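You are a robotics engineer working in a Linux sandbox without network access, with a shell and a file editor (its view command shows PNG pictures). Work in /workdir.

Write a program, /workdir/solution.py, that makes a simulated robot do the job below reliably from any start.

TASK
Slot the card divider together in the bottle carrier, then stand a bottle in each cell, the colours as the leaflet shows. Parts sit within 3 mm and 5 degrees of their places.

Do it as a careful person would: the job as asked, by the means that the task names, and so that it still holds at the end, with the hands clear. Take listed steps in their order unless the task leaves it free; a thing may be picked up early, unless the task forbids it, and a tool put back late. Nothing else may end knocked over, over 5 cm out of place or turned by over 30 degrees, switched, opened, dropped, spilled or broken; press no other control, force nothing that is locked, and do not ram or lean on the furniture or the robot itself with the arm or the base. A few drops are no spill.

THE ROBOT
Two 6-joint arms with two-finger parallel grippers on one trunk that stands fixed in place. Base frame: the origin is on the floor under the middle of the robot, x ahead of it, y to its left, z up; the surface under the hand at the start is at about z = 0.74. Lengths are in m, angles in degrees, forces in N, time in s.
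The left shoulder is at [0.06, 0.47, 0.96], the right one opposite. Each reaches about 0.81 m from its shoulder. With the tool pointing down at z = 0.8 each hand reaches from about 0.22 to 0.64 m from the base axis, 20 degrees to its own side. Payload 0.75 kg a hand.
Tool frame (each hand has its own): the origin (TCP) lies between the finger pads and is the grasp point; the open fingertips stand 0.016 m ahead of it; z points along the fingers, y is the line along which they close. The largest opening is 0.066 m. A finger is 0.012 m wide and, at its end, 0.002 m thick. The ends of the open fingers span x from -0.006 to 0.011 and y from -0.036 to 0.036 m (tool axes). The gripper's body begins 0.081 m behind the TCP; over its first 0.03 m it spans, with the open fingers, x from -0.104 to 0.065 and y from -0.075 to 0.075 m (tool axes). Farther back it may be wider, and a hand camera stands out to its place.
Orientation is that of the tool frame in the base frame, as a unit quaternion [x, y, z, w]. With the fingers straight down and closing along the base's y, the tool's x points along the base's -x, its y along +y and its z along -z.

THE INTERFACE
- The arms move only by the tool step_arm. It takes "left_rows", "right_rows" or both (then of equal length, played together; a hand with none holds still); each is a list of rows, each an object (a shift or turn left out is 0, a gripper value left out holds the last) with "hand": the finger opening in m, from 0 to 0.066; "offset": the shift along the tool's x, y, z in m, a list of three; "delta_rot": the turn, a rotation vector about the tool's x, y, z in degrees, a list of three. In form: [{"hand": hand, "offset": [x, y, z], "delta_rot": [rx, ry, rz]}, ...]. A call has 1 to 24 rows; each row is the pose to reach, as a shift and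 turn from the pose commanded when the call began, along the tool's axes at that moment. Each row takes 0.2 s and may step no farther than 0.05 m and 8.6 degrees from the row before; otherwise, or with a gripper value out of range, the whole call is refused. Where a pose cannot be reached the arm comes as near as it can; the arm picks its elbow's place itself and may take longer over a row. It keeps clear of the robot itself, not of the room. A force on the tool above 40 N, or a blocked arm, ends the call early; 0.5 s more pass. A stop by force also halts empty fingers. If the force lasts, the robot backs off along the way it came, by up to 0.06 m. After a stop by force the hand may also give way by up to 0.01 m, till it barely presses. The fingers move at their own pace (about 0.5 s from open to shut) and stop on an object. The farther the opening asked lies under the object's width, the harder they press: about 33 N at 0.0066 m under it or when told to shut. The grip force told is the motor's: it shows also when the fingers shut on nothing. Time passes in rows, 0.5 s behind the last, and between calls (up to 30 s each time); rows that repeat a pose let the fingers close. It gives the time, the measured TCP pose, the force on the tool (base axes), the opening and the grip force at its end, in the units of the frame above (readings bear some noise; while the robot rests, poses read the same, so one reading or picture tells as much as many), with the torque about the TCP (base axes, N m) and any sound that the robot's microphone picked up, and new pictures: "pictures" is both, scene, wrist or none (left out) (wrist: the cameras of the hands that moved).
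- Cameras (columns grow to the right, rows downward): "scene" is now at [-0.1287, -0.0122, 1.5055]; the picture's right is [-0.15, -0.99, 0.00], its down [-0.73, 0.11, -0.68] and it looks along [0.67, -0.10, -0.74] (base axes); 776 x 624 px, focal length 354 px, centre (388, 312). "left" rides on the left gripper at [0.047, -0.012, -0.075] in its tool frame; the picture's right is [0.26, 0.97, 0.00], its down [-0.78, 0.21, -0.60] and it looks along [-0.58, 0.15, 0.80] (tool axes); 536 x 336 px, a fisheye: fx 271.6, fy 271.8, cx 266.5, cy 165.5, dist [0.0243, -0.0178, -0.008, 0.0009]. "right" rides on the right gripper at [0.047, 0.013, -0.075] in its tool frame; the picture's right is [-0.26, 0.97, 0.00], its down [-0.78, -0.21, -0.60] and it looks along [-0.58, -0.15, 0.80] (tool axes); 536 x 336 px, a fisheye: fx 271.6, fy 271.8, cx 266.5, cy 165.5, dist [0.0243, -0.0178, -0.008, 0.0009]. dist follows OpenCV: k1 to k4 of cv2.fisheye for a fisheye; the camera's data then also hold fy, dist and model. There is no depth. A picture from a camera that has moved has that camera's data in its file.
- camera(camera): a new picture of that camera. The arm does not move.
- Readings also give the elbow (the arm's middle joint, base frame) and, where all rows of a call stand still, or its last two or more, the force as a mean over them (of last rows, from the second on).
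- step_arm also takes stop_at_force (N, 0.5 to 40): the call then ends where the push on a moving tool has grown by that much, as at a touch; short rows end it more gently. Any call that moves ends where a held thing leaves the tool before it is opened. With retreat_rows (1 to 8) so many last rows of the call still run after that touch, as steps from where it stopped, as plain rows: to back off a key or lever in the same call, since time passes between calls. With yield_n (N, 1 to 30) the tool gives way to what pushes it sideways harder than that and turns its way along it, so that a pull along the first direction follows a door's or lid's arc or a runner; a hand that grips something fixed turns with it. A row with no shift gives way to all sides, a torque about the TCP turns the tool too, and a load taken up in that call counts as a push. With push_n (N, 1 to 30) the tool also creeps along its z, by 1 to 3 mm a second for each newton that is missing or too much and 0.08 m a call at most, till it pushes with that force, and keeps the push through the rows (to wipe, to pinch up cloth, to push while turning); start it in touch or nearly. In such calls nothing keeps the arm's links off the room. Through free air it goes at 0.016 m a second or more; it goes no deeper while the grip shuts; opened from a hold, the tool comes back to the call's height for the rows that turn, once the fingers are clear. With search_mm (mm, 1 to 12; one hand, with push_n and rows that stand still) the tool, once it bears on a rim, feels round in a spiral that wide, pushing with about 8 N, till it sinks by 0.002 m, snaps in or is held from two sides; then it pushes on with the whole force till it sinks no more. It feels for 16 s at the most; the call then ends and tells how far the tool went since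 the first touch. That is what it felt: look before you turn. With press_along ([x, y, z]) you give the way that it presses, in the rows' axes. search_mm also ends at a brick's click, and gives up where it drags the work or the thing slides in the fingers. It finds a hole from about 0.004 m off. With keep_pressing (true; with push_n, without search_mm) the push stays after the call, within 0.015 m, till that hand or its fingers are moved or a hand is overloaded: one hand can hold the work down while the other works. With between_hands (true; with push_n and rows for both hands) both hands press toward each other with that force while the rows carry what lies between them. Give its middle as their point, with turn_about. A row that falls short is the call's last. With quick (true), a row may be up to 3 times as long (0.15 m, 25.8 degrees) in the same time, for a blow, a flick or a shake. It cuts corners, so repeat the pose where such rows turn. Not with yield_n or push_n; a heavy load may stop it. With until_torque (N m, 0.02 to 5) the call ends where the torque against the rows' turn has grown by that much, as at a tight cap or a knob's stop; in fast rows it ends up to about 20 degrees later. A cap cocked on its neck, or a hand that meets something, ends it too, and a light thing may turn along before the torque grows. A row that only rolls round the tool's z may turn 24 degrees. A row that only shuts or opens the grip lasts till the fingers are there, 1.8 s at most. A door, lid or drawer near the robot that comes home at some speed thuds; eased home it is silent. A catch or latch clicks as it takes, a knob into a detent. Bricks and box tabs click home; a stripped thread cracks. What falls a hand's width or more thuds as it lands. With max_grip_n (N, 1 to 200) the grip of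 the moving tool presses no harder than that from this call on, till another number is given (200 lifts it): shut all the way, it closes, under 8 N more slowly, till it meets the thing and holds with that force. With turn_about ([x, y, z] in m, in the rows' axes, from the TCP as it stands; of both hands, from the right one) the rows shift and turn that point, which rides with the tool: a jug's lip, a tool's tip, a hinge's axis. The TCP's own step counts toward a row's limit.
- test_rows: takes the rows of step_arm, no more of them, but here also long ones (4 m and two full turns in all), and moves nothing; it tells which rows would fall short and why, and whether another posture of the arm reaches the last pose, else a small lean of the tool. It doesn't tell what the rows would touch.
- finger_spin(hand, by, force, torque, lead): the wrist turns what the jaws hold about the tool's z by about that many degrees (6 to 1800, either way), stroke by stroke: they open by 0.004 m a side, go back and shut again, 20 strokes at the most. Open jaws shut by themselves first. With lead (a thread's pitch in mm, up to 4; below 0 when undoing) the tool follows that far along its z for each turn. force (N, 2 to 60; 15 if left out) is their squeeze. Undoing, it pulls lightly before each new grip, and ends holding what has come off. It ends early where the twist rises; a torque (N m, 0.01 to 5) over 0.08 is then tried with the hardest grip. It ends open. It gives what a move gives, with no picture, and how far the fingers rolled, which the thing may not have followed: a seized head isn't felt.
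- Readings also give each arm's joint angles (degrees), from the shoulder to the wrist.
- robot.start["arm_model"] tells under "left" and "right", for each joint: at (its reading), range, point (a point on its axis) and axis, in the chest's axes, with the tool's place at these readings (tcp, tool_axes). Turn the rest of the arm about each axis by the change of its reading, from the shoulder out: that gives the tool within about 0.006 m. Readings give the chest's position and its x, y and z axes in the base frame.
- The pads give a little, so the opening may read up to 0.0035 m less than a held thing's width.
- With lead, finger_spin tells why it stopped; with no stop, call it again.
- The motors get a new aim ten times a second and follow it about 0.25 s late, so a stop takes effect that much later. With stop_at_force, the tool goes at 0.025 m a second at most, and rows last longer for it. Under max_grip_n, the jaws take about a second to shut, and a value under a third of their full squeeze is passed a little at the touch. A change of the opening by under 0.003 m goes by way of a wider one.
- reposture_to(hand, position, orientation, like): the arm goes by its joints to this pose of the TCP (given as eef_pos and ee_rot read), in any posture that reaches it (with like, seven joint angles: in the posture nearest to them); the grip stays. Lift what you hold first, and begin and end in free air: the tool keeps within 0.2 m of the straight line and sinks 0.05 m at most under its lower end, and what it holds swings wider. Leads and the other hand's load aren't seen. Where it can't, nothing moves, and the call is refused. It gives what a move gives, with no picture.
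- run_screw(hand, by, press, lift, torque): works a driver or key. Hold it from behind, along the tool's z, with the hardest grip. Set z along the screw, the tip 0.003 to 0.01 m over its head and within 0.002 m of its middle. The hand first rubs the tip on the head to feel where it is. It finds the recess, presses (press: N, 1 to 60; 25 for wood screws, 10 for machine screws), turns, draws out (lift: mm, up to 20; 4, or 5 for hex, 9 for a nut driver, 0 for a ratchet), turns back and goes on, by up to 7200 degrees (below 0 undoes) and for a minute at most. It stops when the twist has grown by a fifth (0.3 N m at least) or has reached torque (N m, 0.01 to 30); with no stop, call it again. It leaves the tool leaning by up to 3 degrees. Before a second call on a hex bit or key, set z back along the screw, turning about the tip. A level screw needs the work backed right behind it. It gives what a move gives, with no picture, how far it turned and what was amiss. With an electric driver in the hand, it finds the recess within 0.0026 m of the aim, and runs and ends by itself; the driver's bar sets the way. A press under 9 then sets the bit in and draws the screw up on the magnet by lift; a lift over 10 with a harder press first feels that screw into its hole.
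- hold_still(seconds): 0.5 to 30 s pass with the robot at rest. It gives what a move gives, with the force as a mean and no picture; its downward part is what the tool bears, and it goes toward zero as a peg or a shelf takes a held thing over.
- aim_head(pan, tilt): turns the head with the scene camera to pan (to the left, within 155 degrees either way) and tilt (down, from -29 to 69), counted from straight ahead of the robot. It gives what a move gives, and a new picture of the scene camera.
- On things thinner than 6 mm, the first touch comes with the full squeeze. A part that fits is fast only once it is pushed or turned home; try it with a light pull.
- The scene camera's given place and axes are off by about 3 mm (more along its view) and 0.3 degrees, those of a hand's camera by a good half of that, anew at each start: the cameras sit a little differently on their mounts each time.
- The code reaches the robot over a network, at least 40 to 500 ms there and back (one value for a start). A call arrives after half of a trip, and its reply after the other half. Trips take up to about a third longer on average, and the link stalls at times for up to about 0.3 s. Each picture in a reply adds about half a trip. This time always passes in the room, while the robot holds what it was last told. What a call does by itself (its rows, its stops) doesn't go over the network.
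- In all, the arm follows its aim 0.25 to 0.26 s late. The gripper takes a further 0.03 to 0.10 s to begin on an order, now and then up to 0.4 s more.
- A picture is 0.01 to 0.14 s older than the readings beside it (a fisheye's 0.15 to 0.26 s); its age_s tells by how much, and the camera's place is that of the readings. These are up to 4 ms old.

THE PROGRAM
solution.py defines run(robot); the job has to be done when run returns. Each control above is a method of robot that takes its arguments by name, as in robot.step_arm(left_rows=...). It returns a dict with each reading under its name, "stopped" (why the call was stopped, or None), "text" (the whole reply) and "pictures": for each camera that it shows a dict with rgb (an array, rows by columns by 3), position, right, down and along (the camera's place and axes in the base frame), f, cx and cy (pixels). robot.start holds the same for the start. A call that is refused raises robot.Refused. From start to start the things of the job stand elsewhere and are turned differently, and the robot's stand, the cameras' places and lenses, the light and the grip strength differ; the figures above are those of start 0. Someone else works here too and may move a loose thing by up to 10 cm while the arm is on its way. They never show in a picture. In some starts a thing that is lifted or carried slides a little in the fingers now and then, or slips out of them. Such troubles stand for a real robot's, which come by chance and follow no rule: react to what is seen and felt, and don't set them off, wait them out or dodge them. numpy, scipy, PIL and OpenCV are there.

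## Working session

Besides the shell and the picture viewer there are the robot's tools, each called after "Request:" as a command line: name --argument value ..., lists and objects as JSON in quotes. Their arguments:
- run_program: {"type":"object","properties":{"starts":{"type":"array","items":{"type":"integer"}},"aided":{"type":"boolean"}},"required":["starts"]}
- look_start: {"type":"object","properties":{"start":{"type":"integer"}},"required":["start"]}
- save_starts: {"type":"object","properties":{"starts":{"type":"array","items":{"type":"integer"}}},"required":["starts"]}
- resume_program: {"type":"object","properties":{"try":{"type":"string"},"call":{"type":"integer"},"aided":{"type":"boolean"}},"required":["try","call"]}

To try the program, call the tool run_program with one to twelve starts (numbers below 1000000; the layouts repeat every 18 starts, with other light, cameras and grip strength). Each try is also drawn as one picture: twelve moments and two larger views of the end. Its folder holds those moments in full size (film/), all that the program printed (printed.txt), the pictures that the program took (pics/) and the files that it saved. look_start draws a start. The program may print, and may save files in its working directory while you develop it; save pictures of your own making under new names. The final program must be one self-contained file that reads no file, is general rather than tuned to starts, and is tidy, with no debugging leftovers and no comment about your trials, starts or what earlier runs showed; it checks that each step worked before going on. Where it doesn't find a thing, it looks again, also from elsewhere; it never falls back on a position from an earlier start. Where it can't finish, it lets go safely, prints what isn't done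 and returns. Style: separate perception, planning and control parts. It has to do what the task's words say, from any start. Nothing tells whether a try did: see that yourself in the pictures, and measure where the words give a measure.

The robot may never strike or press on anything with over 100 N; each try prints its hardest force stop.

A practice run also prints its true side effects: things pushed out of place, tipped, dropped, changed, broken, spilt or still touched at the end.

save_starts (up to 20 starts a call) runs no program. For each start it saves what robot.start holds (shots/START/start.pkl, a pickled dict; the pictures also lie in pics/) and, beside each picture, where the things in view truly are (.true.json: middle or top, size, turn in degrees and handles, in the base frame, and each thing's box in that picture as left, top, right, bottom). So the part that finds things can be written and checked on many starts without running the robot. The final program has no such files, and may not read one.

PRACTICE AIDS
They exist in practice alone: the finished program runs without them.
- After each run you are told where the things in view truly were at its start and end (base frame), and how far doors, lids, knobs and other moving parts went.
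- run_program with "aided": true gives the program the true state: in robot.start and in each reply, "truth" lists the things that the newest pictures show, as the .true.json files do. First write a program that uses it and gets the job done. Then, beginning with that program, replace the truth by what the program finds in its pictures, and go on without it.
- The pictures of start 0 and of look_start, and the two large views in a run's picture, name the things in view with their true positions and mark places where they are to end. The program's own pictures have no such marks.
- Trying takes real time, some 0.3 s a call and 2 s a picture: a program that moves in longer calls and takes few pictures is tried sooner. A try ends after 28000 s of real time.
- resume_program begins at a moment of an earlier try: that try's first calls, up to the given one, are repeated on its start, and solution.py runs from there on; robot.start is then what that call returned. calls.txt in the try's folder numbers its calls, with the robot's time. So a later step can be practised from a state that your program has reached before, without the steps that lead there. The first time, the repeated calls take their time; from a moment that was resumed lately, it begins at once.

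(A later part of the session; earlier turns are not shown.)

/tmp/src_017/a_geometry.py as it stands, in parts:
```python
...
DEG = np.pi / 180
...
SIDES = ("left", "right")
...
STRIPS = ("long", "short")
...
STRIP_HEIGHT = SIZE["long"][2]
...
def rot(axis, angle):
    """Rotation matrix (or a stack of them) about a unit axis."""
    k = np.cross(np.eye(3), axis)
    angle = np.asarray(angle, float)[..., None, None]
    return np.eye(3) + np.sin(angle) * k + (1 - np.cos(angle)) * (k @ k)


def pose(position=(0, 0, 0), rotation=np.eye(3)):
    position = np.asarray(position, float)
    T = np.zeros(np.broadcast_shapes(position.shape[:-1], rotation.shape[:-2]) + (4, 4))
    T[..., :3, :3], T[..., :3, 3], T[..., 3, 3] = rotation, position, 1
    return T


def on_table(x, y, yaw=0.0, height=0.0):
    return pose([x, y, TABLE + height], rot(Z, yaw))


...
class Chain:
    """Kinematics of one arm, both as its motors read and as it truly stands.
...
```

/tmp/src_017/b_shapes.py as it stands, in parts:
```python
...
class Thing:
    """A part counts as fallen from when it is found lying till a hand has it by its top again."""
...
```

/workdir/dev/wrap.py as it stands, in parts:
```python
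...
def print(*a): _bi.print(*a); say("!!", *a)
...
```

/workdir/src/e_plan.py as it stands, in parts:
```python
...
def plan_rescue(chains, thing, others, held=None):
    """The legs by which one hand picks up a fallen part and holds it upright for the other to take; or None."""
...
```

```bash
cd /workdir && cat src/d_survey.py
```

```text
# ======================================================================================================================
# Perception: finding the things and reading the leaflet
# ======================================================================================================================

GRID = 0.002
LEAST_LIKENESS = {"bottle": 0.57, "long": 0.62, "short": 0.62}
LEAST_LIKENESS_DROPPED = {"bottle": 0.45, "long": 0.56, "short": 0.56}


def colour_votes(views, points, others):
    """How many sightings of the points show each of the bottles' colours."""
    seen = np.concatenate([np.zeros((0, 3))] + [at_pixels(view.colours, view.project(points[view.sees(points, others)]))
                                                for view in views])
    tinge = seen @ np.transpose([TINTS[colour] for colour in COLOURS[1:]]) / (seen.mean(1, keepdims=True) + 0.05)
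    return np.bincount(np.c_[np.full(len(seen), 0.25), tinge].argmax(1), minlength=len(COLOURS))


def cap_colour(views, bottle, others):
    """The colour of the cap's top and side. Since glare whitens a cap, white counts for less."""
    points = np.r_[ring(CAP_RADIUS / 2, BOTTLE_HEIGHT), ring(CAP_RADIUS / 2, BOTTLE_HEIGHT - 0.012)]
    votes = colour_votes(views, carry(bottle.pose, points), [other for other in others if other is not bottle])
    return COLOURS[(votes * [0.3, 1, 1, 1]).argmax()] if votes.any() else None


class Level:
    """The edges of several views laid on one level plane, in which the tops of standing things are matched."""

    def __init__(self, views, height, others):
        axes = [np.arange(low, high, GRID) for low, high in WORK_AREA.T]
        self.spots = np.stack(np.broadcast_arrays(axes[0][:, None], axes[1], height), -1)
        self.layers = []
        for view in views:
            sparse = self.spots[1::3, 1::3]
            seen = view.sees(sparse.reshape(-1, 3), others).reshape(sparse.shape[:2])
            seen = cv2.resize(np.float32(seen), self.spots.shape[1::-1])
            self.layers.append((view, np.float32(view.project(self.spots)), seen))

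    def matches(self, model, turns, count):
        """Copies of the model where its top fits best, tried at so many turns within a half turn."""
        corners, tint, _ = patches(model)[0]
        corners, slopes, cover = corners @ model.pose[:3, :3].T, 0, 0
        for view, pixels, seen in self.layers:
            from_above = cv2.remap(view.channels[CHANNELS.index(tint)], pixels, None, cv2.INTER_LINEAR)
            slope = np.array(np.gradient(from_above))
            slopes, cover = slopes + seen * slope / (np.hypot(*slope) + CONTRAST), cover + seen
        points, tangents = contour(corners, 10 * Z, 0.05 * GRID)
        if model.kind == "carrier":
            inner = contour(patches(model)[1][0], 10 * Z, 0.05 * GRID)
            points, tangents = np.r_[points, inner[0]], np.r_[tangents, -inner[1]]
        yaws, scores = np.arange(turns) * np.pi / turns, []
        for turn in rot(Z, yaws):
            cells, inward = np.rint(points @ turn.T / GRID).astype(int)[:, :2], np.cross(tangents, Z) @ turn.T
            half = np.abs(cells).max(0)
            kernels = np.zeros((*(2 * half + 1), 3), np.float32)
            np.add.at(kernels, tuple((cells + half).T), (inward + Z) / len(points))
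            along_x, along_y, seen = (cv2.filter2D(image, -1, kernels[..., k], borderType=cv2.BORDER_CONSTANT)
                                      for k, image in enumerate((*slopes, cover)))
            scores.append((along_x + along_y) / (seen + 0.5))
        best = np.max(scores, axis=0)
        peaks = np.argwhere(best == maximum_filter(best, 15))
        peaks = tuple(peaks[np.argsort(-best[tuple(peaks.T)])[:count]].T)
        moves = pose(self.spots[peaks] * [1, 1, 0], rot(Z, yaws[np.argmax([score[peaks] for score in scores], 0)]))
        return [replace(model, pose=move @ model.pose) for move in moves]


def nearest_views(views, spots, others, count=4):
    """The views that show one of the spots, as far as they are among the nearest."""
    spots = np.atleast_2d(spots)
    showing = [view for view in views if view.sees(spots, others).any()]
    return sorted(showing, key=lambda view: np.linalg.norm(view.eye - spots.mean(0)))[:count]


def likeness(views, thing, others):
    """How well the views agree that the thing is where its pose says, from 0 to 1."""
    if thing.kind == "bottle" and cap_colour(views, thing, others) != thing.colour:
        return 0.0
    if thing.colour == "clear":
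        return support(views, thing, others)
    return (support(views, thing, others, 0) + support(views, thing, others, 1)) / 2


def refined(views, thing, others):
    """A copy of the thing, fitted to the views where it stands."""
    twin = replace(thing)
    fit(views, [twin], [sliding(twin, 3 * MM, 2 * DEG * (twin.kind != "bottle"))], others)
    return twin


def confirm(views, scene, candidates, others):
    """The candidates that both the hands' views and the scene view bear out, fitted, the best founded first."""
    rated = []
    for thing in candidates:
        ridge = thing.top + np.outer([-0.4, 0, 0.4], thing.pose[:3, 0]) * SIZE[thing.kind][0] * (thing.kind in STRIPS)
        near = nearest_views(views, ridge, others)
        if not near:
            continue
        thing = refined(near, thing, others)
        rating = likeness(near, thing, others)
        if scene.sees(ridge, others).any():
            rating = (rating + likeness([scene], refined([scene], thing, others), others)) / 2
        else:
            rating *= 0.85 * (len(near) > 1)
        rated.append(((rating - LEAST_LIKENESS[thing.kind]) * SIZE[thing.kind][0], thing))
    return [thing for merit, thing in sorted(rated, key=lambda pair: -pair[0]) if merit > 0]


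def apart(candidates, distance):
    """The candidates without those that stand within the distance of an earlier one."""
    kept = []
    for thing in candidates:
        if all(flat_distance(thing.pose, other.pose) > distance for other in kept):
            kept.append(thing)
    return kept


def find_carrier(views):
    """The carrier, its x axis toward the robot's right, or None."""
    model = Thing("carrier", on_table(0, 0, height=SIZE["mat"][2]))
    carrier = max((refined(views, guess, []) for guess in Level(views, model.top[2], []).matches(model, 60, 4)),
                  key=lambda guess: likeness(views, guess, []))
    if carrier.pose[1, 0] > 0:
        carrier.pose = carrier.pose @ HALF_TURN
    return carrier if likeness(views, carrier, []) > LEAST_SUPPORT else None


def find_mat(views, carrier):
    mat = Thing("mat", shifted(carrier.pose, -Z * SIZE["mat"][2]))
    fit(views, [mat], [sliding(mat, 0.015, 4 * DEG)], [carrier])
    return mat if support(views, mat, [carrier]) > 0.5 else None


def has_room(thing, others, doubt=8 * MM):
    """Whether the thing could be where its pose says without reaching into one of the others."""
    balls = load_balls(thing.kind, thing.pose)
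    solid = [other for other in others if other.kind not in ("mat", "stand")]
    return Room(solid, level=0).clearance(np.r_[balls[:, :3], [thing.top]], np.r_[balls[:, 3], 0.01] - doubt) > 0


def find_standing(views, scene, wanted, others):
    """The parts that stand on the table; of strips no more than `wanted` counts of each kind."""
    level = Level(views, TABLE + STRIP_HEIGHT, others)
    strips = [strip for kind, turns in (("long", 60), ("short", 36)) if wanted[kind]
              for strip in level.matches(Thing(kind, on_table(0, 0)), turns, 7 + 3 * wanted[kind])]
    found = []
    for strip in confirm(views, scene, [strip for strip in strips if has_room(strip, others)], others):
        if has_room(strip, found) and [other.kind for other in found].count(strip.kind) < wanted[strip.kind]:
            found.append(strip)
    level = Level(views, TABLE + BOTTLE_HEIGHT, others + found)
    for colour in reversed(COLOURS):
        bottles = level.matches(Thing("bottle", on_table(0, 0), colour), 1, 10)
        bottles = [bottle for bottle in bottles if has_room(bottle, others + found) and not overlaps(bottle, others)]
        found += apart(confirm(views, scene, bottles, others + found), 0.04)
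    return found


def loose_play(part, shift, turn):
    """Play of a loose part; a strip that has dropped may rest on something at any slant."""
    if part.kind == "bottle":
        return play_in(pose(part.middle), [part], [shift, shift, MM * part.lies], [0, 0, turn * part.lies])
    if part.stands_on_table:
        return sliding(part, shift, turn)
    return play_in(pose(part.middle), [part], [shift] * 3, [2 * turn, 2 * turn, turn])


def lying_bottles(views, colour, others):
    """Bottles that lie in all directions from what may be a cap."""
    sunk = Thing("bottle", on_table(0, 0, height=BOTTLE_RADIUS - BOTTLE_HEIGHT), colour)
    about_cap = pose(rotation=rot(Z, np.arange(12) * np.pi / 6) @ rot(X, np.pi / 2))
    return [Thing("bottle", T @ pose((CAP_HEIGHT / 2 - BOTTLE_HEIGHT) * Z), colour)
            for cap in Level(views, sunk.top[2], others).matches(sunk, 1, 12) for T in shifted(about_cap, cap.top)]


def dropped_strips(views, kind, others):
    """Strips that lie both ways round on what may be card, or are perched on edge, at several heights."""
    strips, from_middle = [], pose(-STRIP_HEIGHT / 2 * Z)
    for height in (0.003, 0.018, 0.038, 0.058):
        perched = Thing(kind, on_table(0, 0, height=height))
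        strips += Level(views, perched.top[2], others).matches(perched, 36, 3)
        flat = Thing(kind, perched.pose @ pose(rotation=rot(X, np.pi / 2)))
        strips += [Thing(kind, match.pose @ inverse(from_middle) @ pose(rotation=rot(Y, turn)) @ from_middle)
                   for match in Level(views, TABLE + height, others).matches(flat, 24, 3) for turn in (0, np.pi)]
    return strips


def find_dropped(views, scene, kind, colour, others):
    """The part of this kind and colour that most plainly lies about, or None."""
    guesses = (lying_bottles([*views, scene], colour, others) if kind == "bottle"
               else dropped_strips([*views, scene], kind, others))
    rating = Counter()
    for shift, turn, kept in ((8 * MM, 6 * DEG, 6), (4 * MM, 3 * DEG, 1)):
        rating.clear()
        for thing in guesses:
            near = nearest_views(views, thing.middle, others)
            if near and has_room(thing, others, 2 * shift):
                fit([*near, scene], [thing], [loose_play(thing, shift, turn)], others)
                by_all = np.sqrt(support([*near, scene], thing, others, 0) * support([*near, scene], thing, others, 1))
                rating[thing] = min(by_all, 1.5 * support(near, thing, others))
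        guesses = [thing for thing, _ in rating.most_common(kept)]
    found = [thing for thing in guesses if rating[thing] > LEAST_LIKENESS_DROPPED[kind]]
    return replace(found[0], fallen=found[0].lies) if found else None


def overlaps(thing, others):
    """Whether the middle of the thing lies in or right beside the ground plan of another."""
    return any((np.abs(carry(inverse(other.pose), thing.middle)[:2]) < SIZE[other.kind][:2] / 2 + 0.01).all()
               for other in others if other.kind not in ("mat", "stand"))


def find_leaflet(views):
    guesses = [Thing("leaflet", on_table(x, y, -np.pi / 2, 0.008) @ pose(rotation=rot(X, -LEAFLET_LEAN)))
               for x in (0.62, 0.72, 0.82) for y in (-0.24, -0.08, 0.08, 0.24)]
    for shift, turn, kept in ((0.045, 8 * DEG, 3), (0.01, 3 * DEG, 1)):
        for leaflet in guesses:
            fit(views, [leaflet], [sliding(leaflet, shift, turn)])
        guesses = sorted(guesses, key=lambda leaflet: -likeness(views, leaflet, []))[:kept]
    return guesses[0] if likeness(views, guesses[0], []) > 0.5 else None


def read_leaflet(views, leaflet, others):
    """The colours of the cells, the front row first and each from the left; None unless all are plain to see."""
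    views, colours = nearest_views(views, carry(leaflet.pose, PLAN_MIDDLE), others), []
    if not views or not locate(views, [leaflet], [sliding(leaflet, 5 * MM, DEG)], others, [leaflet]):
        return None
    for row, column in itertools.product((-0.5, 0.5), (-1.5, -0.5, 0.5, 1.5)):
        disc = PLAN_MIDDLE + (X * column + Z * row) * PLAN_PITCH + ring(0.27 * PLAN_PITCH, 0)[:, [0, 2, 1]]
        votes = colour_votes(views, carry(leaflet.pose, disc), others)
        if votes.max() < max(40, 0.7 * votes.sum()):
            return None
        colours.append(COLOURS[votes.argmax()])
    return colours


def looks_bare(view, spot, others):
    """Whether the view shows nothing but the table round the spot."""
    points = carry(spot, np.r_[ring(0.015, 0)[::3], ring(0.03, 0)[::2], ring(0.045, 0)])
    seen = at_pixels(view.colours, view.project(points[view.sees(points, others)]))
    return len(seen) > 0.6 * len(points) and np.abs(seen - 1).max() < 0.3


@dataclass(eq=False)
class Place:
    """Where a part belongs, in the carrier's frame, and the part that sits there."""
    name: str
    kind: str
    offset: np.ndarray
    colour: str = ""
    part: Thing = None

    def takes(self, thing):
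        return (thing.kind, thing.colour) == (self.kind, self.colour)


class Table:
    """What is known of the things on the table. The places are listed in the order of work."""

    def __init__(self):
        self.carrier = self.mat = self.leaflet = None
        self.stands, self.loose = [], []
        self.cells = [Place(f"{row} cell {column + 1}", "bottle", pose([(column - 1.5) * PITCH, y * PITCH, FLOOR]))
                      for row, y in (("front", -0.5), ("back", 0.5)) for column in range(4)]
        self.places = [Place("long grooves", "long", pose(FLOOR * Z))]
        self.places += [Place(f"{name} slot", "short", pose([x * PITCH, 0, FLOOR], rot(Z, np.pi / 2)))
                        for name, x in (("middle", 0), ("right", 1), ("left", -1))]
        self.places += [self.cells[k] for k in (5, 6, 4, 7, 1, 2, 0, 3)]

    @property
    def seated(self):
        return [place.part for place in self.places if place.part]

    @property
    def open_places(self):
        return [place for place in self.places if not place.part]

    @property
    def standing_bottles(self):
        return [part for part in self.loose if part.kind == "bottle" and not part.fallen]

    def things(self, *without):
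        known = [self.carrier, self.mat, self.leaflet, *self.stands, *self.seated, *self.loose]
        return [thing for thing in known if thing and thing not in without]

    def forget(self, part):
        self.loose = [other for other in self.loose if other is not part]

    def in_carrier(self, offset):
        return self.carrier.pose @ offset

    def carrier_play(self, shift=2 * MM, turn=0.7 * DEG):
        return sliding(self.carrier, shift, turn, self.seated)

    @property
    def landmarks(self):
        return [thing for thing in (self.carrier, self.mat) if thing]

    def misfit(self, part, place):
        """How far the part's middle is from where it belongs."""
        return np.linalg.norm(part.middle - replace(part, pose=self.in_carrier(place.offset)).middle)

    def sits_right(self, part, place, tolerance=PLACE_TOLERANCE):
        return self.misfit(part, place) <= tolerance and lean(part.pose) <= LEAN_TOLERANCE

    def find_fixtures(self, views):
        """Find the carrier, or follow it with what is in it, and the leaflet. Whether both were seen."""
        self.leaflet = self.leaflet or find_leaflet(views)
        if self.carrier:
            seen = locate(views, [self.carrier, *self.seated], [self.carrier_play(0.015, 4 * DEG)], self.things(),
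                          [self.carrier])
        else:
            seen = self.carrier = find_carrier(views)
            self.mat = self.carrier and find_mat(views, self.carrier)
        return bool(seen and self.leaflet)

    def take_stock(self, views, scene):
        """Keep the loose parts that the scene view still shows on the table, seek the others in the views, and read
        the leaflet if that is due."""
        parts = [part for part in self.loose if part.stands_on_table]
        self.loose = []
        others = self.things()
        parts = [part for part in parts
                 if likeness([scene], refined([scene], part, others), others) > LEAST_LIKENESS[part.kind]]
        parts += self.parts_in_open_places(views, scene)
        wanted = Counter(place.kind for place in self.open_places) - Counter(part.kind for part in parts)
        parts += find_standing(views, scene, wanted, self.things() + parts)
        if not self.cells[0].colour:
            colours = read_leaflet(views, self.leaflet, self.things(self.leaflet) + parts)
            for cell, colour in zip(self.cells, colours or []):
                cell.colour = colour
        for part in parts:
            places = [place for place in self.open_places if place.takes(part) and self.sits_right(part, place)]
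            if places:
                places[0].part = part
            elif any(place.takes(part) for place in self.lacking()):
                self.loose.append(part)
        self.stands = apart(self.stands + [Thing("stand", part.pose) for part in self.loose
                                           if part.kind in STRIPS and not overlaps(part, [self.carrier])], 0.02)

    def add_dropped(self, views, scene):
        """Look for the lacking parts among what lies about."""
        for place in self.lacking():
            if place.colour or place.kind in STRIPS:
                part = find_dropped(views, scene, place.kind, place.colour, self.things())
                self.loose += [part] if part else []

    def parts_in_open_places(self, views, scene):
        """The parts that stand in the carrier without being known to."""
        first, candidates = self.open_places[0], []
        for place in self.open_places if first.kind == "bottle" else [first]:
            part = Thing(place.kind, self.in_carrier(place.offset))
            if part.kind == "bottle":
                part.colour = cap_colour(nearest_views(views, part.top, self.things()), part, self.things()) or "clear"
            candidates.append(part)
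        return confirm(views, scene, candidates, self.things())

    def lacking(self):
        """The open places for which no loose part is known."""
        places = self.open_places
        for part in self.loose:
            places = [place for place in places if place is not next((p for p in places if p.takes(part)), None)]
        return places
```

```bash
cd /workdir && ls runs/022_start205/pics | grep png | tail -40 | tr '\n' ' '; ls dev
```

```text
331_right.png 336_left.png 339_left.png 342_left.png 347_scene.png 348_scene.png 352_right.png 355_right.png 358_right.png 361_right.png 366_left.png 370_left.png 373_left.png 379_scene.png 380_scene.png 383_right.png 386_right.png 390_right.png 393_right.png 397_left.png 402_left.png 405_left.png 409_scene.png 410_scene.png 414_right.png 417_right.png 420_right.png 423_right.png 427_left.png 430_left.png 433_left.png 438_scene.png 439_scene.png 443_right.png 446_right.png 449_right.png 452_right.png 457_left.png 460_left.png 463_left.png a.png
b.png
bench.py
bench_hook.py
build.sh
c.png
c1.py
c2.py
c3.py
c4.py
c5.py
c6.py
cal0.pkl
cand.pkl
ctl.pkl
ctl.py
dry.py
dry0.txt
dry1.txt
dry10.txt
dry11.txt
dry12.txt
dry13.txt
dry14.txt
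dry15.txt
dry16.txt
dry17.txt
dry2.txt
dry3.txt
dry4.txt
dry5.txt
dry6.txt
dry7.txt
dry8.txt
dry9.txt
dryA.out
dryB.out
e1.py
ed.py
endpics.py
ends.png
ends.py
f1.py
f2.py
f3.py
f4.py
f5.py
g1.py
k0.py
lib.py
ls7.py
lt.py
m0.png
m1.png
m2.png
mont.py
p1.py
p2.py
p3.py
p4.py
p5.py
p6.py
p7.py
p8.py
poses3.pkl
replay.py
res.pkl
s1.py
s2.py
s3.py
s4.py
s5.py
s6.py
s7.py
s8.py
s9.py
score.py
sf.py
sl.py
sv.py
t1.py
t10.py
t101.png
t2.py
t3.py
t4.py
t5.py
t6.py
t7.py
t8.py
t9.py
tile.py
v0.py
v1.py
v2.py
v3.py
wrap.py
x
```

```bash
cd /workdir && python3 -c "
from PIL import Image
import numpy as np
fs=['457_left','460_left','463_left','443_right']
ims=[Image.open(f'runs/022_start205/pics/{f}.png').convert('RGB').resize((804,504),Image.LANCZOS) for f in fs]
W=Image.new('RGB',(1608,1008))
for k,i in enumerate(ims): W.paste(i,((k%2)*804,(k//2)*504))
W.save('dev/m205.png')"; cat src/b_shapes.py; cat dev/lib.py | head -60
```

```text
@dataclass(eq=False)
class Thing:
    """A part counts as fallen from when it is found lying till a hand has it by its top again."""
    kind: str
    pose: np.ndarray
    colour: str = ""
    fallen: bool = False

    @property
    def name(self):
        return f"{self.colour} {self.kind}{' strip' * (self.kind in STRIPS)}".strip()

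    @property
    def top(self):
        return carry(self.pose, Z * SIZE[self.kind][2])

    @property
    def middle(self):
        return (self.pose[:3, 3] + self.top) / 2

    @property
    def lies(self):
        return lean(self.pose) > 35 * DEG

    @property
    def stands_on_table(self):
        return not self.lies and abs(self.pose[2, 3] - TABLE) < MM

    def solids(self):
        """Blocks that make up the thing: (pose of the middle, half sizes, rounding of the upright edges)."""
        x, y, z = SIZE[self.kind] / 2
        if self.kind == "carrier":
            blocks = [([s * (x - WALL / 2), 0, z], [WALL / 2, y, z], 0) for s in (-1, 1)]
            blocks += [([0, s * (y - WALL / 2), z], [x, WALL / 2, z], 0) for s in (-1, 1)]
        elif self.kind == "bottle":
            blocks = [([0, 0, 0.05], [x, y, 0.05], x), ([0, 0, z], [CAP_RADIUS, CAP_RADIUS, z], CAP_RADIUS)]
        else:
            blocks = [([0, 0, z], [x, y, z], 0)]
        return [(self.pose @ pose(middle), np.array(half), rounding) for middle, half, rounding in blocks]


def mirrored(rows, axis):
    """The rows together with their mirror images."""
    rows = np.array(rows, float)
    return np.r_[rows, rows * np.where(np.arange(rows.shape[1]) == axis, -1, 1)]


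# Balls (x, y, z, radius) in the tool frame that cover one shut finger and the rest of the hand.
FINGER_BALLS = mirrored([[3, 1, 12, 3.5], [5, 3, 3, 5], [8, 6, -8, 7], [11, 9, -20, 9], [14, 12, -34, 12],
                         [17, 15, -52, 16], [17, 20, -72, 18]], 0) * MM
HAND_BALLS = np.r_[mirrored(mirrored([[14, 20, -93, 22], [14, 57, -93, 22]], 0), 1),
                   [[-85, 0, -113, 30], [-45, 0, -105, 22], [52, 0, -88, 22], [0, 0, -130, 36], [0, 0, -165, 36]]] * MM


def hand_balls(opening):
    return np.r_[mirrored(FINGER_BALLS + [0, opening / 2, 0, 0], 1), HAND_BALLS]


def load_balls(kind, in_hand):
    """Balls that cover a thing which has the given pose in the tool frame."""
    if kind == "bottle":
        centres, radius = np.outer([0.018, 0.04, 0.062, 0.084], Z), BOTTLE_RADIUS + 2 * MM
    else:
        length, radius = SIZE[kind][0], 0.012
        along = np.linspace(0.008 - length / 2, length / 2 - 0.008, round(length / 0.02))
        centres = [[x, 0, z] for x in along for z in (0.008, 0.04, 0.074)]
    return np.c_[carry(in_hand, centres), np.full(len(centres), radius)]


def arm_balls(chain, q, tool_balls):
    """Centres (for one posture or many) and radii of the tool's balls and of those along the arm's links."""
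    elbow, wrist, R = chain.links(chain.true_joints(q))
    tcp = wrist + R[5][..., 2] * chain.HAND
    tool = tcp[..., None, :] + tool_balls[:, :3] @ np.swapaxes(R[5], -1, -2)
    share = np.linspace(0, 1, 7)[:-1, None]
    links = [a[..., None, :] + share * (b - a)[..., None, :] for a, b in ((wrist, elbow), (elbow, chain.shoulder))]
    return np.concatenate([tool, *links], -2) + chain.errors[12:15], np.r_[tool_balls[:, 3], np.full(12, 0.042)]
import glob,pickle,sys,time,json
for _f in sorted(glob.glob(__import__('os').environ.get('SRC','/workdir/src')+'/*.py')): exec(compile(open(_f).read(),_f,'exec'))
np.set_printoptions(precision=2,suppress=True,linewidth=200)
U=np.r_[[MM]*3,[DEG]*3]
def paint(view,things,others=(),sc=1,mask=True,text=''):
    im=np.clip(view.colours*120,0,255).astype(np.uint8)[...,::-1]
    im=cv2.resize(im,None,fx=sc,fy=sc,interpolation=cv2.INTER_CUBIC)
    if mask:
        m=cv2.resize(view.lens.mask(view.opening).astype(np.uint8),None,fx=sc,fy=sc)
        cv2.drawContours(im,cv2.findContours(m,cv2.RETR_LIST,cv2.CHAIN_APPROX_SIMPLE)[0],-1,(255,128,0),1)
    for t in things:
        o=Outline(view,t,list({*things,*others}),t.top)
        for (u,v),h in zip(o.pixels,o.hits()):
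            cv2.circle(im,(int(((u+.5)*sc-.5)*16),int(((v+.5)*sc-.5)*16)),12,(0,255,255) if h>.5 else (0,0,255),-1,cv2.LINE_AA,4)
    cv2.putText(im,text,(5,15),0,.5,(0,255,255))
    return im
def tile(ims,cols,out='/workdir/dev/a.png'):
    h=max(i.shape[0] for i in ims);w=max(i.shape[1] for i in ims)
    ims=[cv2.copyMakeBorder(i,0,h-i.shape[0],0,w-i.shape[1],0) for i in ims]
    while len(ims)%cols: ims.append(np.zeros_like(ims[0]))
    cv2.imwrite(out,np.vstack([np.hstack(ims[i:i+cols]) for i in range(0,len(ims),cols)]))
KIND={'long divider strip':'long','short divider strip':'short','miniature bottle':'bottle','bottle carrier':'carrier'}
def layout(i):
    seen={}
    for f in glob.glob(f'/workdir/shots/{i%18}/pics/*.true.json'):
        for t in json.load(open(f))['things']:
            if t['name'] in KIND:seen[tuple(t['centre'])]=Thing(KIND[t['name']],on_table(*t['centre'][:2],t['yaw']*DEG,.002*('carr' in t['name'])))
    return list(seen.values())
import os
GAIN=float(os.environ.get('GAIN',1))
def spoil(im,f):
    if GAIN==1:return im
    g=GAIN**(.5 if 'scene' in f else 1)
    return np.clip(im*g+np.random.default_rng(0).normal(0,2.5*(GAIN<1),im.shape),0,255).astype(np.uint8)
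def revive(x,ids=None):
    if ids is None:
        ids={'o':[]}
        if isinstance(x,list):ids['o']=revive(x[3] if len(x)==5 else x[1],ids)
    if isinstance(x,list):return [revive(y,ids) for y in x]
    if x['T']=='play':return Play(revive(x['members'],ids),x['spread'],x['pivot'])
    if id(x) not in ids:
        if x['T']=='thing':ids[id(x)]=Thing(x['kind'],x['pose'],x['colour'])
        else:
            L=Lens.__new__(Lens);L.__dict__.update(x['lens'],masks={});v=ids[id(x)]=View(spoil(cv2.imread(x['file'])[...,::-1],x['file']),L,x['pose'],ids['o'],x['balls'],x['opening']);v.file=x['file']
    return ids[id(x)]
def looks(run): return pickle.load(open(f'/workdir/runs/{run}/looks.pkl','rb'))
def plan_state(run,e):
    st=pickle.load(open(f'/workdir/runs/{run}/log.pkl','rb'))[0];ch=[Chain(s,st) for s in SIDES];t=Table()
    for c,x in zip(ch,e['errors']):c.errors=x.copy()
    (t.carrier,t.mat,t.leaflet),t.stands,t.loose,parts=revive(e['table'],{})
    for p,a,c in zip(t.places,parts,e['colours']):p.colour=c;p.part=a[0] if a else None
    return ch,t
def last_survey(run):
    run,n=(run+':99999').split(':')[:2];e=[e for e in looks(run) if e['what']=='parts' and e['n']<=int(n)][-1]
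    views,others,scene=revive(e['args']);log=pickle.load(open(f'/workdir/runs/{run}/log.pkl','rb'))[1][:e['n']];truth={}
    k=max(i for i,c in enumerate(log) if c[0]=='aim_head')
    for t in [t for c in log[k:] if isinstance(c[2],dict) for t in c[2].get('truth') or []]:
        if t['name'] in KIND and 'carr' not in t['name']:
            truth={k:v for k,v in truth.items() if v['name']!=t['name'] or np.linalg.norm(np.subtract(k,t['centre']))>.015};truth[tuple(t['centre'])]=t
    return views,others,scene,list(truth.values())
```

View /workdir/dev/m205.png

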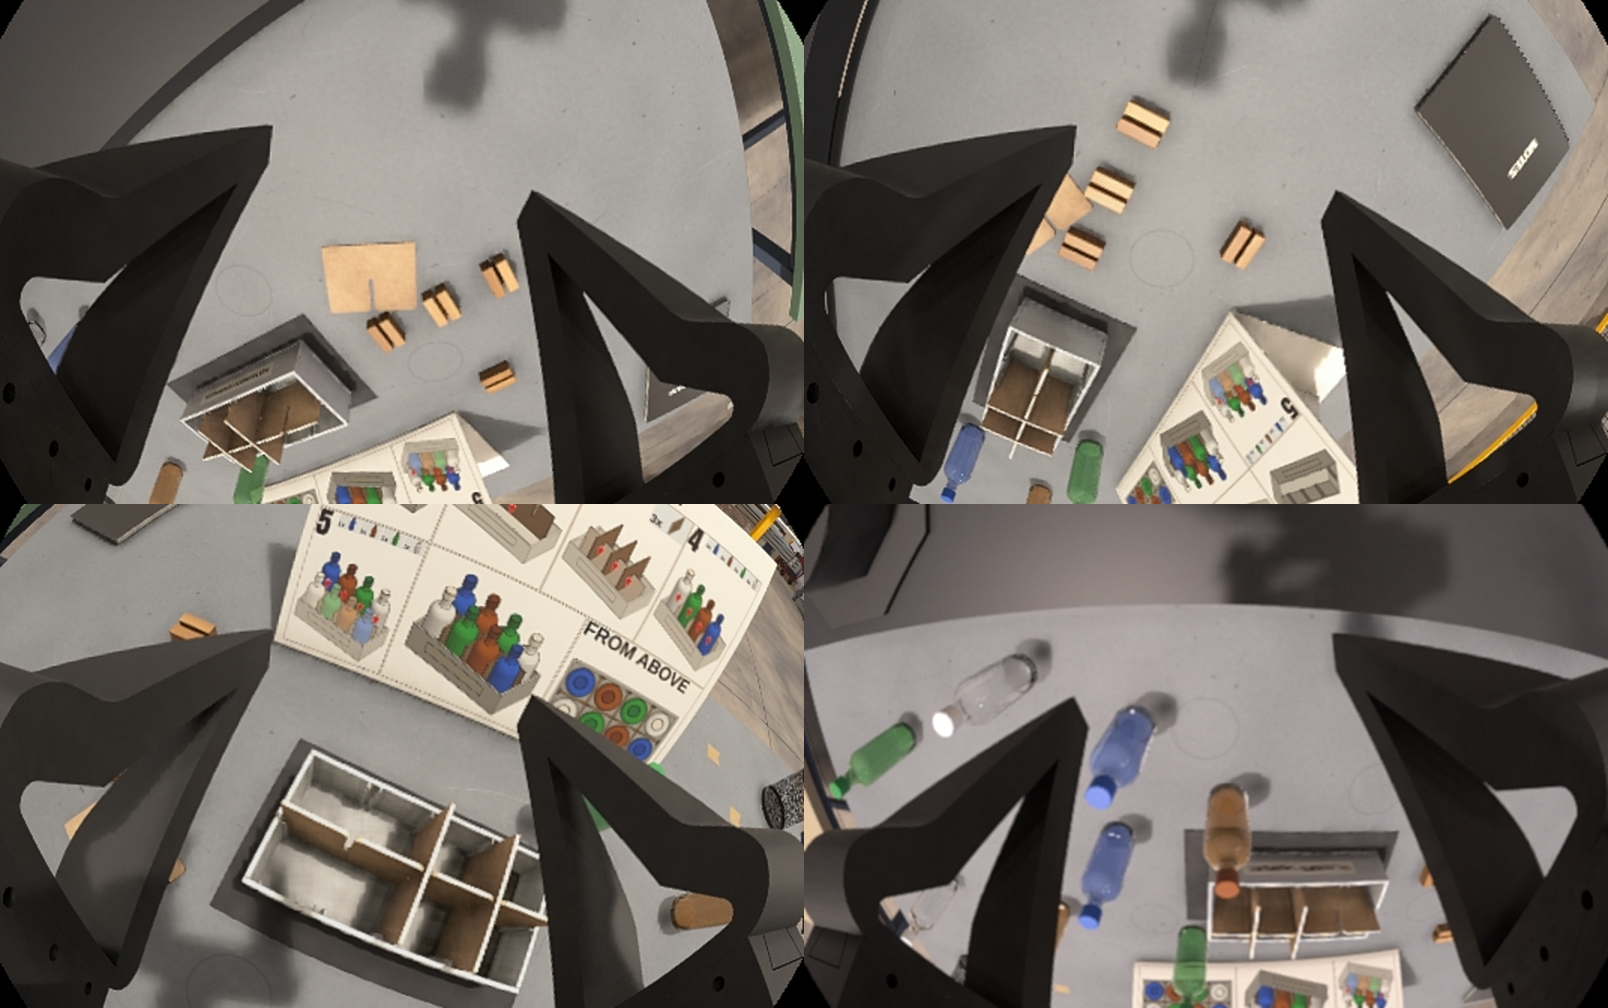

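```bash
cd /workdir && cat dev/wrap.py; ls -la dev/x; cat dev/ed.py; sed -n 40,135p src/a_geometry.py
```

```text
# ---------------------------------------------------------------- development tracing (never in the final file)
import pickle as _pk, time as _tm, traceback as _tb, builtins as _bi
np.set_printoptions(precision=1, suppress=True, linewidth=220)
_U = np.r_[[MM] * 3, [DEG] * 3]
class _D: f = None; n = 0; t = 0; log = []; truth = []; last = {}; job = None; fresh = []
def say(*a): _bi.print(f"[{_D.n} {_D.t:.0f}s]", *a, file=_D.f, flush=True)
def print(*a): _bi.print(*a); say("!!", *a)
class _Rec:
    def __init__(s, r): s.r, s.start, s.Refused = r, r.start, r.Refused
    def __getattr__(s, name):
        def call(**k):
            try: o = getattr(s.r, name)(**k)
            except s.Refused as e: _D.log.append((name, k, str(e))); raise
            _D.n += 1; _D.t = o.get("t") or _D.t
            if name == "hold_still": _D.fresh = []
            if o.get("truth") and o.get("pictures"): _D.truth = o["truth"]; _D.fresh += [t for t in o["truth"] if t not in _D.fresh]
            if "left_eef_pos" in o: _D.last = o
            _D.log.append((name, k, dict(o, pictures={c: {a: b for a, b in p.items() if a != "rgb"} for c, p in (o.get("pictures") or {}).items()})))
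            if o.get("stopped") or "sound" in o["text"]: say("STOP/SOUND", o.get("stopped"), [l for l in o["text"].split("\n") if "sound" in l])
            return {a: b for a, b in o.items() if a != "truth"}
        return call
_KIND = {"long divider strip": "long", "short divider strip": "short", "miniature bottle": "bottle", "bottle carrier": "carrier"}
def _true(t, pool=None):
    m = carry(t.pose, Z * SIZE[t.kind][2] / 2); c = [x for x in (pool or _D.fresh) if _KIND.get(x["name"]) == t.kind]
    if not c: return None, None
    x = min(c, key=lambda x: np.linalg.norm(m - x["centre"])); return x, m - x["centre"]
def _err(t, pool=None):
    car = _D.job.table.carrier; x, e = _true(t, pool); cx, ce = _true(car, pool)
    if ce is not None: _D.off = ce
    if x is None: return ""
    if t is car: return f"true{x['centre'][:2]}{x['yaw']:.0f} off{e / MM}"
    return f"err{(e - getattr(_D, 'off', 0)) / MM} lean {lean(t.pose) / DEG:.1f}/{x['tilt']}"
def _wrap(owner, name, after=None, before=None):
    f = owner[name] if isinstance(owner, dict) else getattr(owner, name)
    def g(*a, **k):
        b = before(*a, **k) if before else None
        r = f(*a, **k)
        if after: after(r, b, *a, **k)
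        return r
    owner.__setitem__(name, g) if isinstance(owner, dict) else setattr(owner, name, g)
def _loc(r, b, views, things, plays, others, sought):
    say("  look", r, " | ".join(f"{t.name} {[round(float(support([v], t, others)), 2) for v in views]} {_err(t)}" for t in things),
        "moved", *[twist_between(T, p.members[0].pose, p.pivot) / _U for T, p in zip(b, plays)])
_wrap(globals(), "locate", _loc, lambda v, t, plays, o, s: [p.members[0].pose for p in plays])
def _fol(r, b, arm, path, opening=None):
    T = arm.chain.true_pose(path[-1])
    say("    mv", arm.side[0], len(path), T[:3, 3] / MM, "e", twist_between(T, arm.pose, T[:3, 3]) / _U, "F", _D.last[arm.side + "_wrist_force"], "q", (arm.q / DEG).round())
_wrap(Arm, "follow", _fol)
_wrap(Arm, "grip", lambda r, b, arm, o: say("    grip", arm.side[0], o, arm.opening, "e", twist_between(b, arm.pose, b[:3, 3]) / _U, "F", _D.last[arm.side + "_wrist_force"]), lambda arm, o: arm.pose)
def _ps(r, b, *a):
    say("PLAN %.1fs" % (_tm.process_time() - b), r and (r[0].name, r[0].pose[:3, 3] / MM, r[1] and r[1].name, [(l.start.chain.side, round(np.arccos(-l.start.grasp[2, 2]) / DEG), round(float(l.cost), 1)) for l in r[2]]))
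_wrap(globals(), "plan_step", _ps, lambda *a: _tm.process_time())
def _fp(r, b, table, views, scene):
    pool = [t for e in _D.log[-90:] if isinstance(e[2], dict) for t in e[2].get("truth") or []]
    say("PARTS %.1fs" % (_tm.process_time() - b), len(views))
    for t in table.loose: say("   ", t.name, t.pose[:2, 3] / MM, round(float(likeness(nearest_views(views, t.top, table.things(t)), t, table.things())), 2), _err(t, pool))
_wrap(Table, "take_stock", _fp, lambda *a: _tm.process_time())
_wrap(globals(), "read_leaflet", lambda r, b, *a: say("LEAFLET", r))
_wrap(Insertion, "release", lambda r, b, ins: say("SEAT", ins.part.name, ins.place.name, "%.1f" % (ins.table.misfit(ins.part, ins.place) / MM), (ins.part.pose[:3, 3] - ins.table.in_carrier(ins.place.offset)[:3, 3]) / MM, _err(ins.part)))
_wrap(globals(), "find_swing", lambda r, b, v, t, *a: b is not t.pose and say("  SWIVEL", twist_between(b, t.pose, t.top) / _U, _err(t)), lambda v, t, *a: t.pose)
_wrap(Insertion, "miss", lambda r, b, *a: say("      miss", *(r / MM)))
_wrap(Insertion, "lower", lambda r, b, ins, *a: _D.n - b > 1 and say("RETRIES", ins.part.kind, _D.n - b - 1, round(a[-1][2, 3] / MM)), lambda *a: _D.n)
_wrap(Job, "__init__", lambda r, b, job, robot: setattr(_D, "job", job))
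_run = run
def run(robot, out="trace.txt", log="log.pkl"):
    _D.f = open(out, "w"); _D.log = []; _D.n = 0; _D.fresh = robot.start.get("truth") or []
    try: _run(_Rec(robot))
    except Exception: print("CRASH", _tb.format_exc()[-900:])
    finally:
        say("END cpu", _tm.process_time())
        if log: _pk.dump((robot.start, _D.log), open(log, "wb"))
total 48
drwxr-xr-x 2 agent agent 4096 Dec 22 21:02 .
drwxr-xr-x 3 agent agent 4096 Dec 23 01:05 ..
-rw-r--r-- 1 agent agent 2994 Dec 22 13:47 base.py
-rw-r--r-- 1 agent agent 1310 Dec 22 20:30 drop.py
-rw-r--r-- 1 agent agent 2366 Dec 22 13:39 e1.py
-rw-r--r-- 1 agent agent  624 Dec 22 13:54 e2.py
-rw-r--r-- 1 agent agent 4802 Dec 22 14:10 e3.py
-rw-r--r-- 1 agent agent   18 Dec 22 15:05 few.py
-rw-r--r-- 1 agent agent  175 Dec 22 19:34 long.py
-rw-r--r-- 1 agent agent 1114 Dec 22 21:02 rescue.py
-rw-r--r-- 1 agent agent 1110 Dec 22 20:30 scatter.py
def sub(f,a,b):
    import glob;f=glob.glob('/workdir/src/'+f+'*.py')[0] if len(f)==1 else f
    s=open(f).read();assert s.count(a)==1,(f,s.count(a),a);open(f,'w').write(s.replace(a,b))
def block(f,a,z,b):
    """replace from the start of a up to (not including) z"""
    import glob;f=glob.glob('/workdir/src/'+f+'*.py')[0] if len(f)==1 else f
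    s=open(f).read();assert s.count(a)==1,(f,s.count(a),a);i=s.index(a);j=s.index(z,i+1) if z else len(s);open(f,'w').write(s[:i]+b+s[j:])
PITCH = 0.05
PLACE_TOLERANCE, LEAN_TOLERANCE = 3 * MM, 4 * DEG
STRIP_HEIGHT = SIZE["long"][2]
# The middles of a strip's slots, which reach from its top or its foot to half its height.
SLOTS = {"long": np.outer([-PITCH, 0, PITCH], X) + 0.75 * STRIP_HEIGHT * Z, "short": 0.25 * STRIP_HEIGHT * Z[None]}
SLOT_WIDTH = 0.004
BOTTLE_RADIUS, BOTTLE_HEIGHT, CAP_RADIUS, CAP_HEIGHT = 0.021, 0.138, 0.010, 0.018
BOTTLE_WEIGHT = 1.1
BOTTLE_PROFILE = [(0.019, 0.0), (0.021, 0.002), (0.021, 0.088), (0.0165, 0.099), (0.008, 0.107)]


def unit(v):
    return v / (np.linalg.norm(v, axis=-1, keepdims=True) + 1e-12)


def rot(axis, angle):
    """Rotation matrix (or a stack of them) about a unit axis."""
    k = np.cross(np.eye(3), axis)
    angle = np.asarray(angle, float)[..., None, None]
    return np.eye(3) + np.sin(angle) * k + (1 - np.cos(angle)) * (k @ k)


def pose(position=(0, 0, 0), rotation=np.eye(3)):
    position = np.asarray(position, float)
    T = np.zeros(np.broadcast_shapes(position.shape[:-1], rotation.shape[:-2]) + (4, 4))
    T[..., :3, :3], T[..., :3, 3], T[..., 3, 3] = rotation, position, 1
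    return T


def on_table(x, y, yaw=0.0, height=0.0):
    return pose([x, y, TABLE + height], rot(Z, yaw))


def inverse(T):
    return np.linalg.inv(T)


def carry(T, points):
    """Points given in the frame T, in the frame that T is given in."""
    return np.asarray(points, float) @ T[:3, :3].T + T[:3, 3]


def shifted(T, shift):
    return pose(shift) @ T


def twisted(T, twist, pivot):
    """The pose turned about the pivot and shifted."""
    R = Rotation.from_rotvec(twist[3:]).as_matrix()
    return pose(pivot - R @ pivot + twist[:3], R) @ T


def twist_between(A, B, pivot):
    """The twist about the pivot that takes pose A to pose B."""
    D = B @ inverse(A)
    return np.r_[carry(D, pivot) - pivot, Rotation.from_matrix(D[:3, :3]).as_rotvec()]


def repivot(old, new):
    """Matrix that turns a twist about one pivot into the same motion about another."""
    M = np.eye(6)
    M[:3, 3:] = np.cross(np.asarray(new) - old, np.eye(3))
    return M


def line(A, B, steps):
    """Poses from A (left out) straight to B."""
    twist = twist_between(A, B, A[:3, 3])
    return np.array([twisted(A, twist * (k + 1) / steps, A[:3, 3]) for k in range(steps)])


def heading(v):
    return np.arctan2(v[..., 1], v[..., 0])


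def lean(T):
    return np.arccos(np.clip(T[2, 2], -1, 1))


def flat_distance(A, B):
    return np.linalg.norm(A[:2, 3] - B[:2, 3])


def tool_rotation(azimuth, tilt, roll=np.pi):
    """Fingers tilted from straight down toward the azimuth; at a roll of pi the hand's camera is on top."""
    return rot(Z, azimuth) @ rot(Y, np.pi - np.asarray(tilt)) @ rot(Z, roll)


HALF_TURN = pose(rotation=rot(Z, np.pi))


class Chain:
    """Kinematics of one arm, both as its motors read and as it truly stands.

    `errors` holds six joint offsets, six sags per N m of gravity torque, a shift of the whole arm, and the twist of
    the hand's camera on its mount. `slack` is what these left unexplained in the last picture.
```

```bash
cd /workdir && cat dev/x/drop.py dev/x/rescue.py dev/x/scatter.py; cat > dev/r1.py <<'E'
from lib import *
st=pickle.load(open('/workdir/runs/018_start110/log.pkl','rb'))[0];ch=[Chain(s,st) for s in SIDES]
def lying(kind,x,y,yaw):
    return Thing(kind,on_table(x,y,yaw,0.0015)@pose(rotation=rot(X,np.pi/2))@pose(-STRIP_HEIGHT/2*Z),fallen=True)
if __name__=='__main__':
    from multiprocessing import Pool
    def f(a):
        kind,x,y=a
        return sum(plan_rescue(ch,lying(kind,x,y,yaw*DEG),[]) is not None for yaw in range(0,360,45))
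    xs=np.arange(.25,.85,.08);ys=np.arange(.5,-.31,-.1)
    t=time.process_time();f(('short',.45,.2));print((time.process_time()-t)/8)
    for kind in STRIPS:
        with Pool() as p: r=p.map(f,[(kind,x,y) for x in xs for y in ys])
        print(kind,ys);print(np.c_[xs,np.reshape(r,(len(xs),-1))])
E
cd dev && nproc && OMP_NUM_THREADS=1 timeout 550 python3 r1.py
```

```text
# dev only: lets go of chosen loads on their way, to practise the recovery
class _Drop: rng = None; takes = 0; doomed = lambda thing: False; left = None
def _took(r, b, arm, thing, *a, **k):
    _Drop.left = None
    if not overlaps(thing, [_D.job.table.carrier]) and _Drop.doomed(thing): _Drop.left = int(_Drop.rng.integers(7, 26)) + 7 * (thing.kind in STRIPS)
_wrap(globals(), "close_on", _took)
class _Dropper:
    def __init__(s, r): s.r, s.start, s.Refused = r, r.start, r.Refused
    def __getattr__(s, name): return getattr(s.r, name)
    def step_arm(s, **k):
        key = next(a for a in k if a.endswith("_rows")); rows = k[key]; arm = _D.job.rig.arms[key[0] == "r"]
        if not arm.load or _Drop.left is None: return s.r.step_arm(**k)
        if _Drop.left >= len(rows): _Drop.left -= len(rows); return s.r.step_arm(**k)
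        rows = rows[:min(_Drop.left, 19) + 1]; _Drop.left = None
        rows = rows[:-1] + [dict(rows[-1], hand=min(arm.opening + 0.008, .066))] * 3 + [dict(rows[-1], hand=0.0)]
        return dict(s.r.step_arm(**{key: rows}), stopped="dev drop")
_run3 = run
def run(robot, *a):
    _Drop.rng = np.random.default_rng(int(abs(sum(robot.start["left_eef_pos"]) + 7 * sum(robot.start["pictures"]["scene"]["position"])) * 1e5))
    _run3(_Dropper(robot) if not a else robot, *a)
MOST_TROUBLES = 4
_work0 = Job.work
def _work(job):
    table = job.table; places = table.places; n = Counter(); kind = ("long", "short")[int(_Drop.rng.integers(2))]
    def doomed(t):
        n[t.kind] += not t.fallen and t.pose[2, 3] < TABLE + .01
        return not t.fallen and t.pose[2, 3] < TABLE + .01 and (n[t.kind] == 1 and t.kind == kind or t.kind == "bottle" and n[t.kind] <= 2)
    _Drop.doomed = doomed
    class _Next(BaseException): pass
    def nxt(r, b, ins):
        if ins.part.kind == kind or ins.place is places[5]: raise _Next
    _wrap(Insertion, "carry_out", nxt)
    for table.places in (places, [p for p in places if p.kind == "bottle"]):
        if table.places is not places:
            print("PHASE 2")
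            job.lift_hands()
            for a in job.rig.arms:
                if a.load: job.rig.park(a, True); a.let_go(.06)
            table.places = [p for p in places if p.part or p.kind == "bottle"]; table.stands += [t for t in table.loose if t.kind in STRIPS]
        try: _work0(job)
        except _Next: print("PHASE OK")
Job.work = _work
Job.finish = lambda job: None
def _work(job):
    rig, table = job.rig, job.table
    job.recover(None); job.survey(); _Drop.doomed = lambda t: True; rng = np.random.default_rng(int(abs(table.loose[-1].pose[0, 3]) * 1e3))
    first = lambda kind, colour="": [t for t in table.loose if (t.kind, t.colour) == (kind, colour)]
    parts = [rng.choice(first("bottle", c)) for c in COLOURS] + first("short")[:rng.integers(1, 3)] + first("long")
    for part in parts:
        try:
            for arm in rig.arms: arm.chain.slack = np.eye(4)
            place = next(p for p in table.places if p.takes(part))
            legs = plan_move([a.chain for a in rig.arms], part, table.in_carrier(place.offset), table.things(part), spread_out(job.spots(), 6))
            if legs: take(rig, part, legs[0].start); arm = rig.approach(legs[0].end); arm.grip(.03); arm.grip(0)
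        except Trouble as e: print(part.name, e)
        job.lift_hands()
    job.find_carrier(); views = []
    for arm in reversed(rig.arms):
        rig.park(rig.other(arm), right_of_way=True); views += job.overview(arm)
    table.take_stock(views, job.scene)
Job.work = _work
2
0.320800594125
long [ 0.5  0.4  0.3  0.2  0.1  0.  -0.1 -0.2 -0.3]
[[0.25 8.   8.   8.   8.   8.   8.   8.   8.   8.  ]
 [0.33 8.   8.   8.   8.   8.   8.   8.   8.   8.  ]
 [0.41 8.   8.   8.   8.   8.   8.   8.   8.   8.  ]
 [0.49 8.   8.   8.   8.   8.   8.   8.   8.   8.  ]
 [0.57 8.   8.   8.   8.   8.   6.   8.   8.   8.  ]
 [0.65 8.   8.   8.   8.   3.   2.   3.   8.   8.  ]
 [0.73 8.   7.   4.   1.   1.   0.   1.   1.   4.  ]
 [0.81 2.   2.   1.   0.   0.   0.   0.   0.   1.  ]]
short [ 0.5  0.4  0.3  0.2  0.1  0.  -0.1 -0.2 -0.3]
[[0.25 8.   8.   8.   8.   8.   8.   8.   8.   8.  ]
 [0.33 8.   8.   8.   8.   8.   8.   8.   8.   8.  ]
 [0.41 8.   8.   8.   8.   8.   8.   8.   8.   8.  ]
 [0.49 8.   8.   8.   8.   8.   8.   8.   8.   8.  ]
 [0.57 8.   8.   8.   8.   7.   5.   7.   8.   8.  ]
 [0.65 8.   8.   8.   6.   2.   2.   2.   6.   8.  ]
 [0.73 4.   4.   2.   2.   0.   0.   0.   2.   2.  ]
 [0.81 1.   1.   0.   0.   0.   0.   0.   0.   0.  ]]
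```

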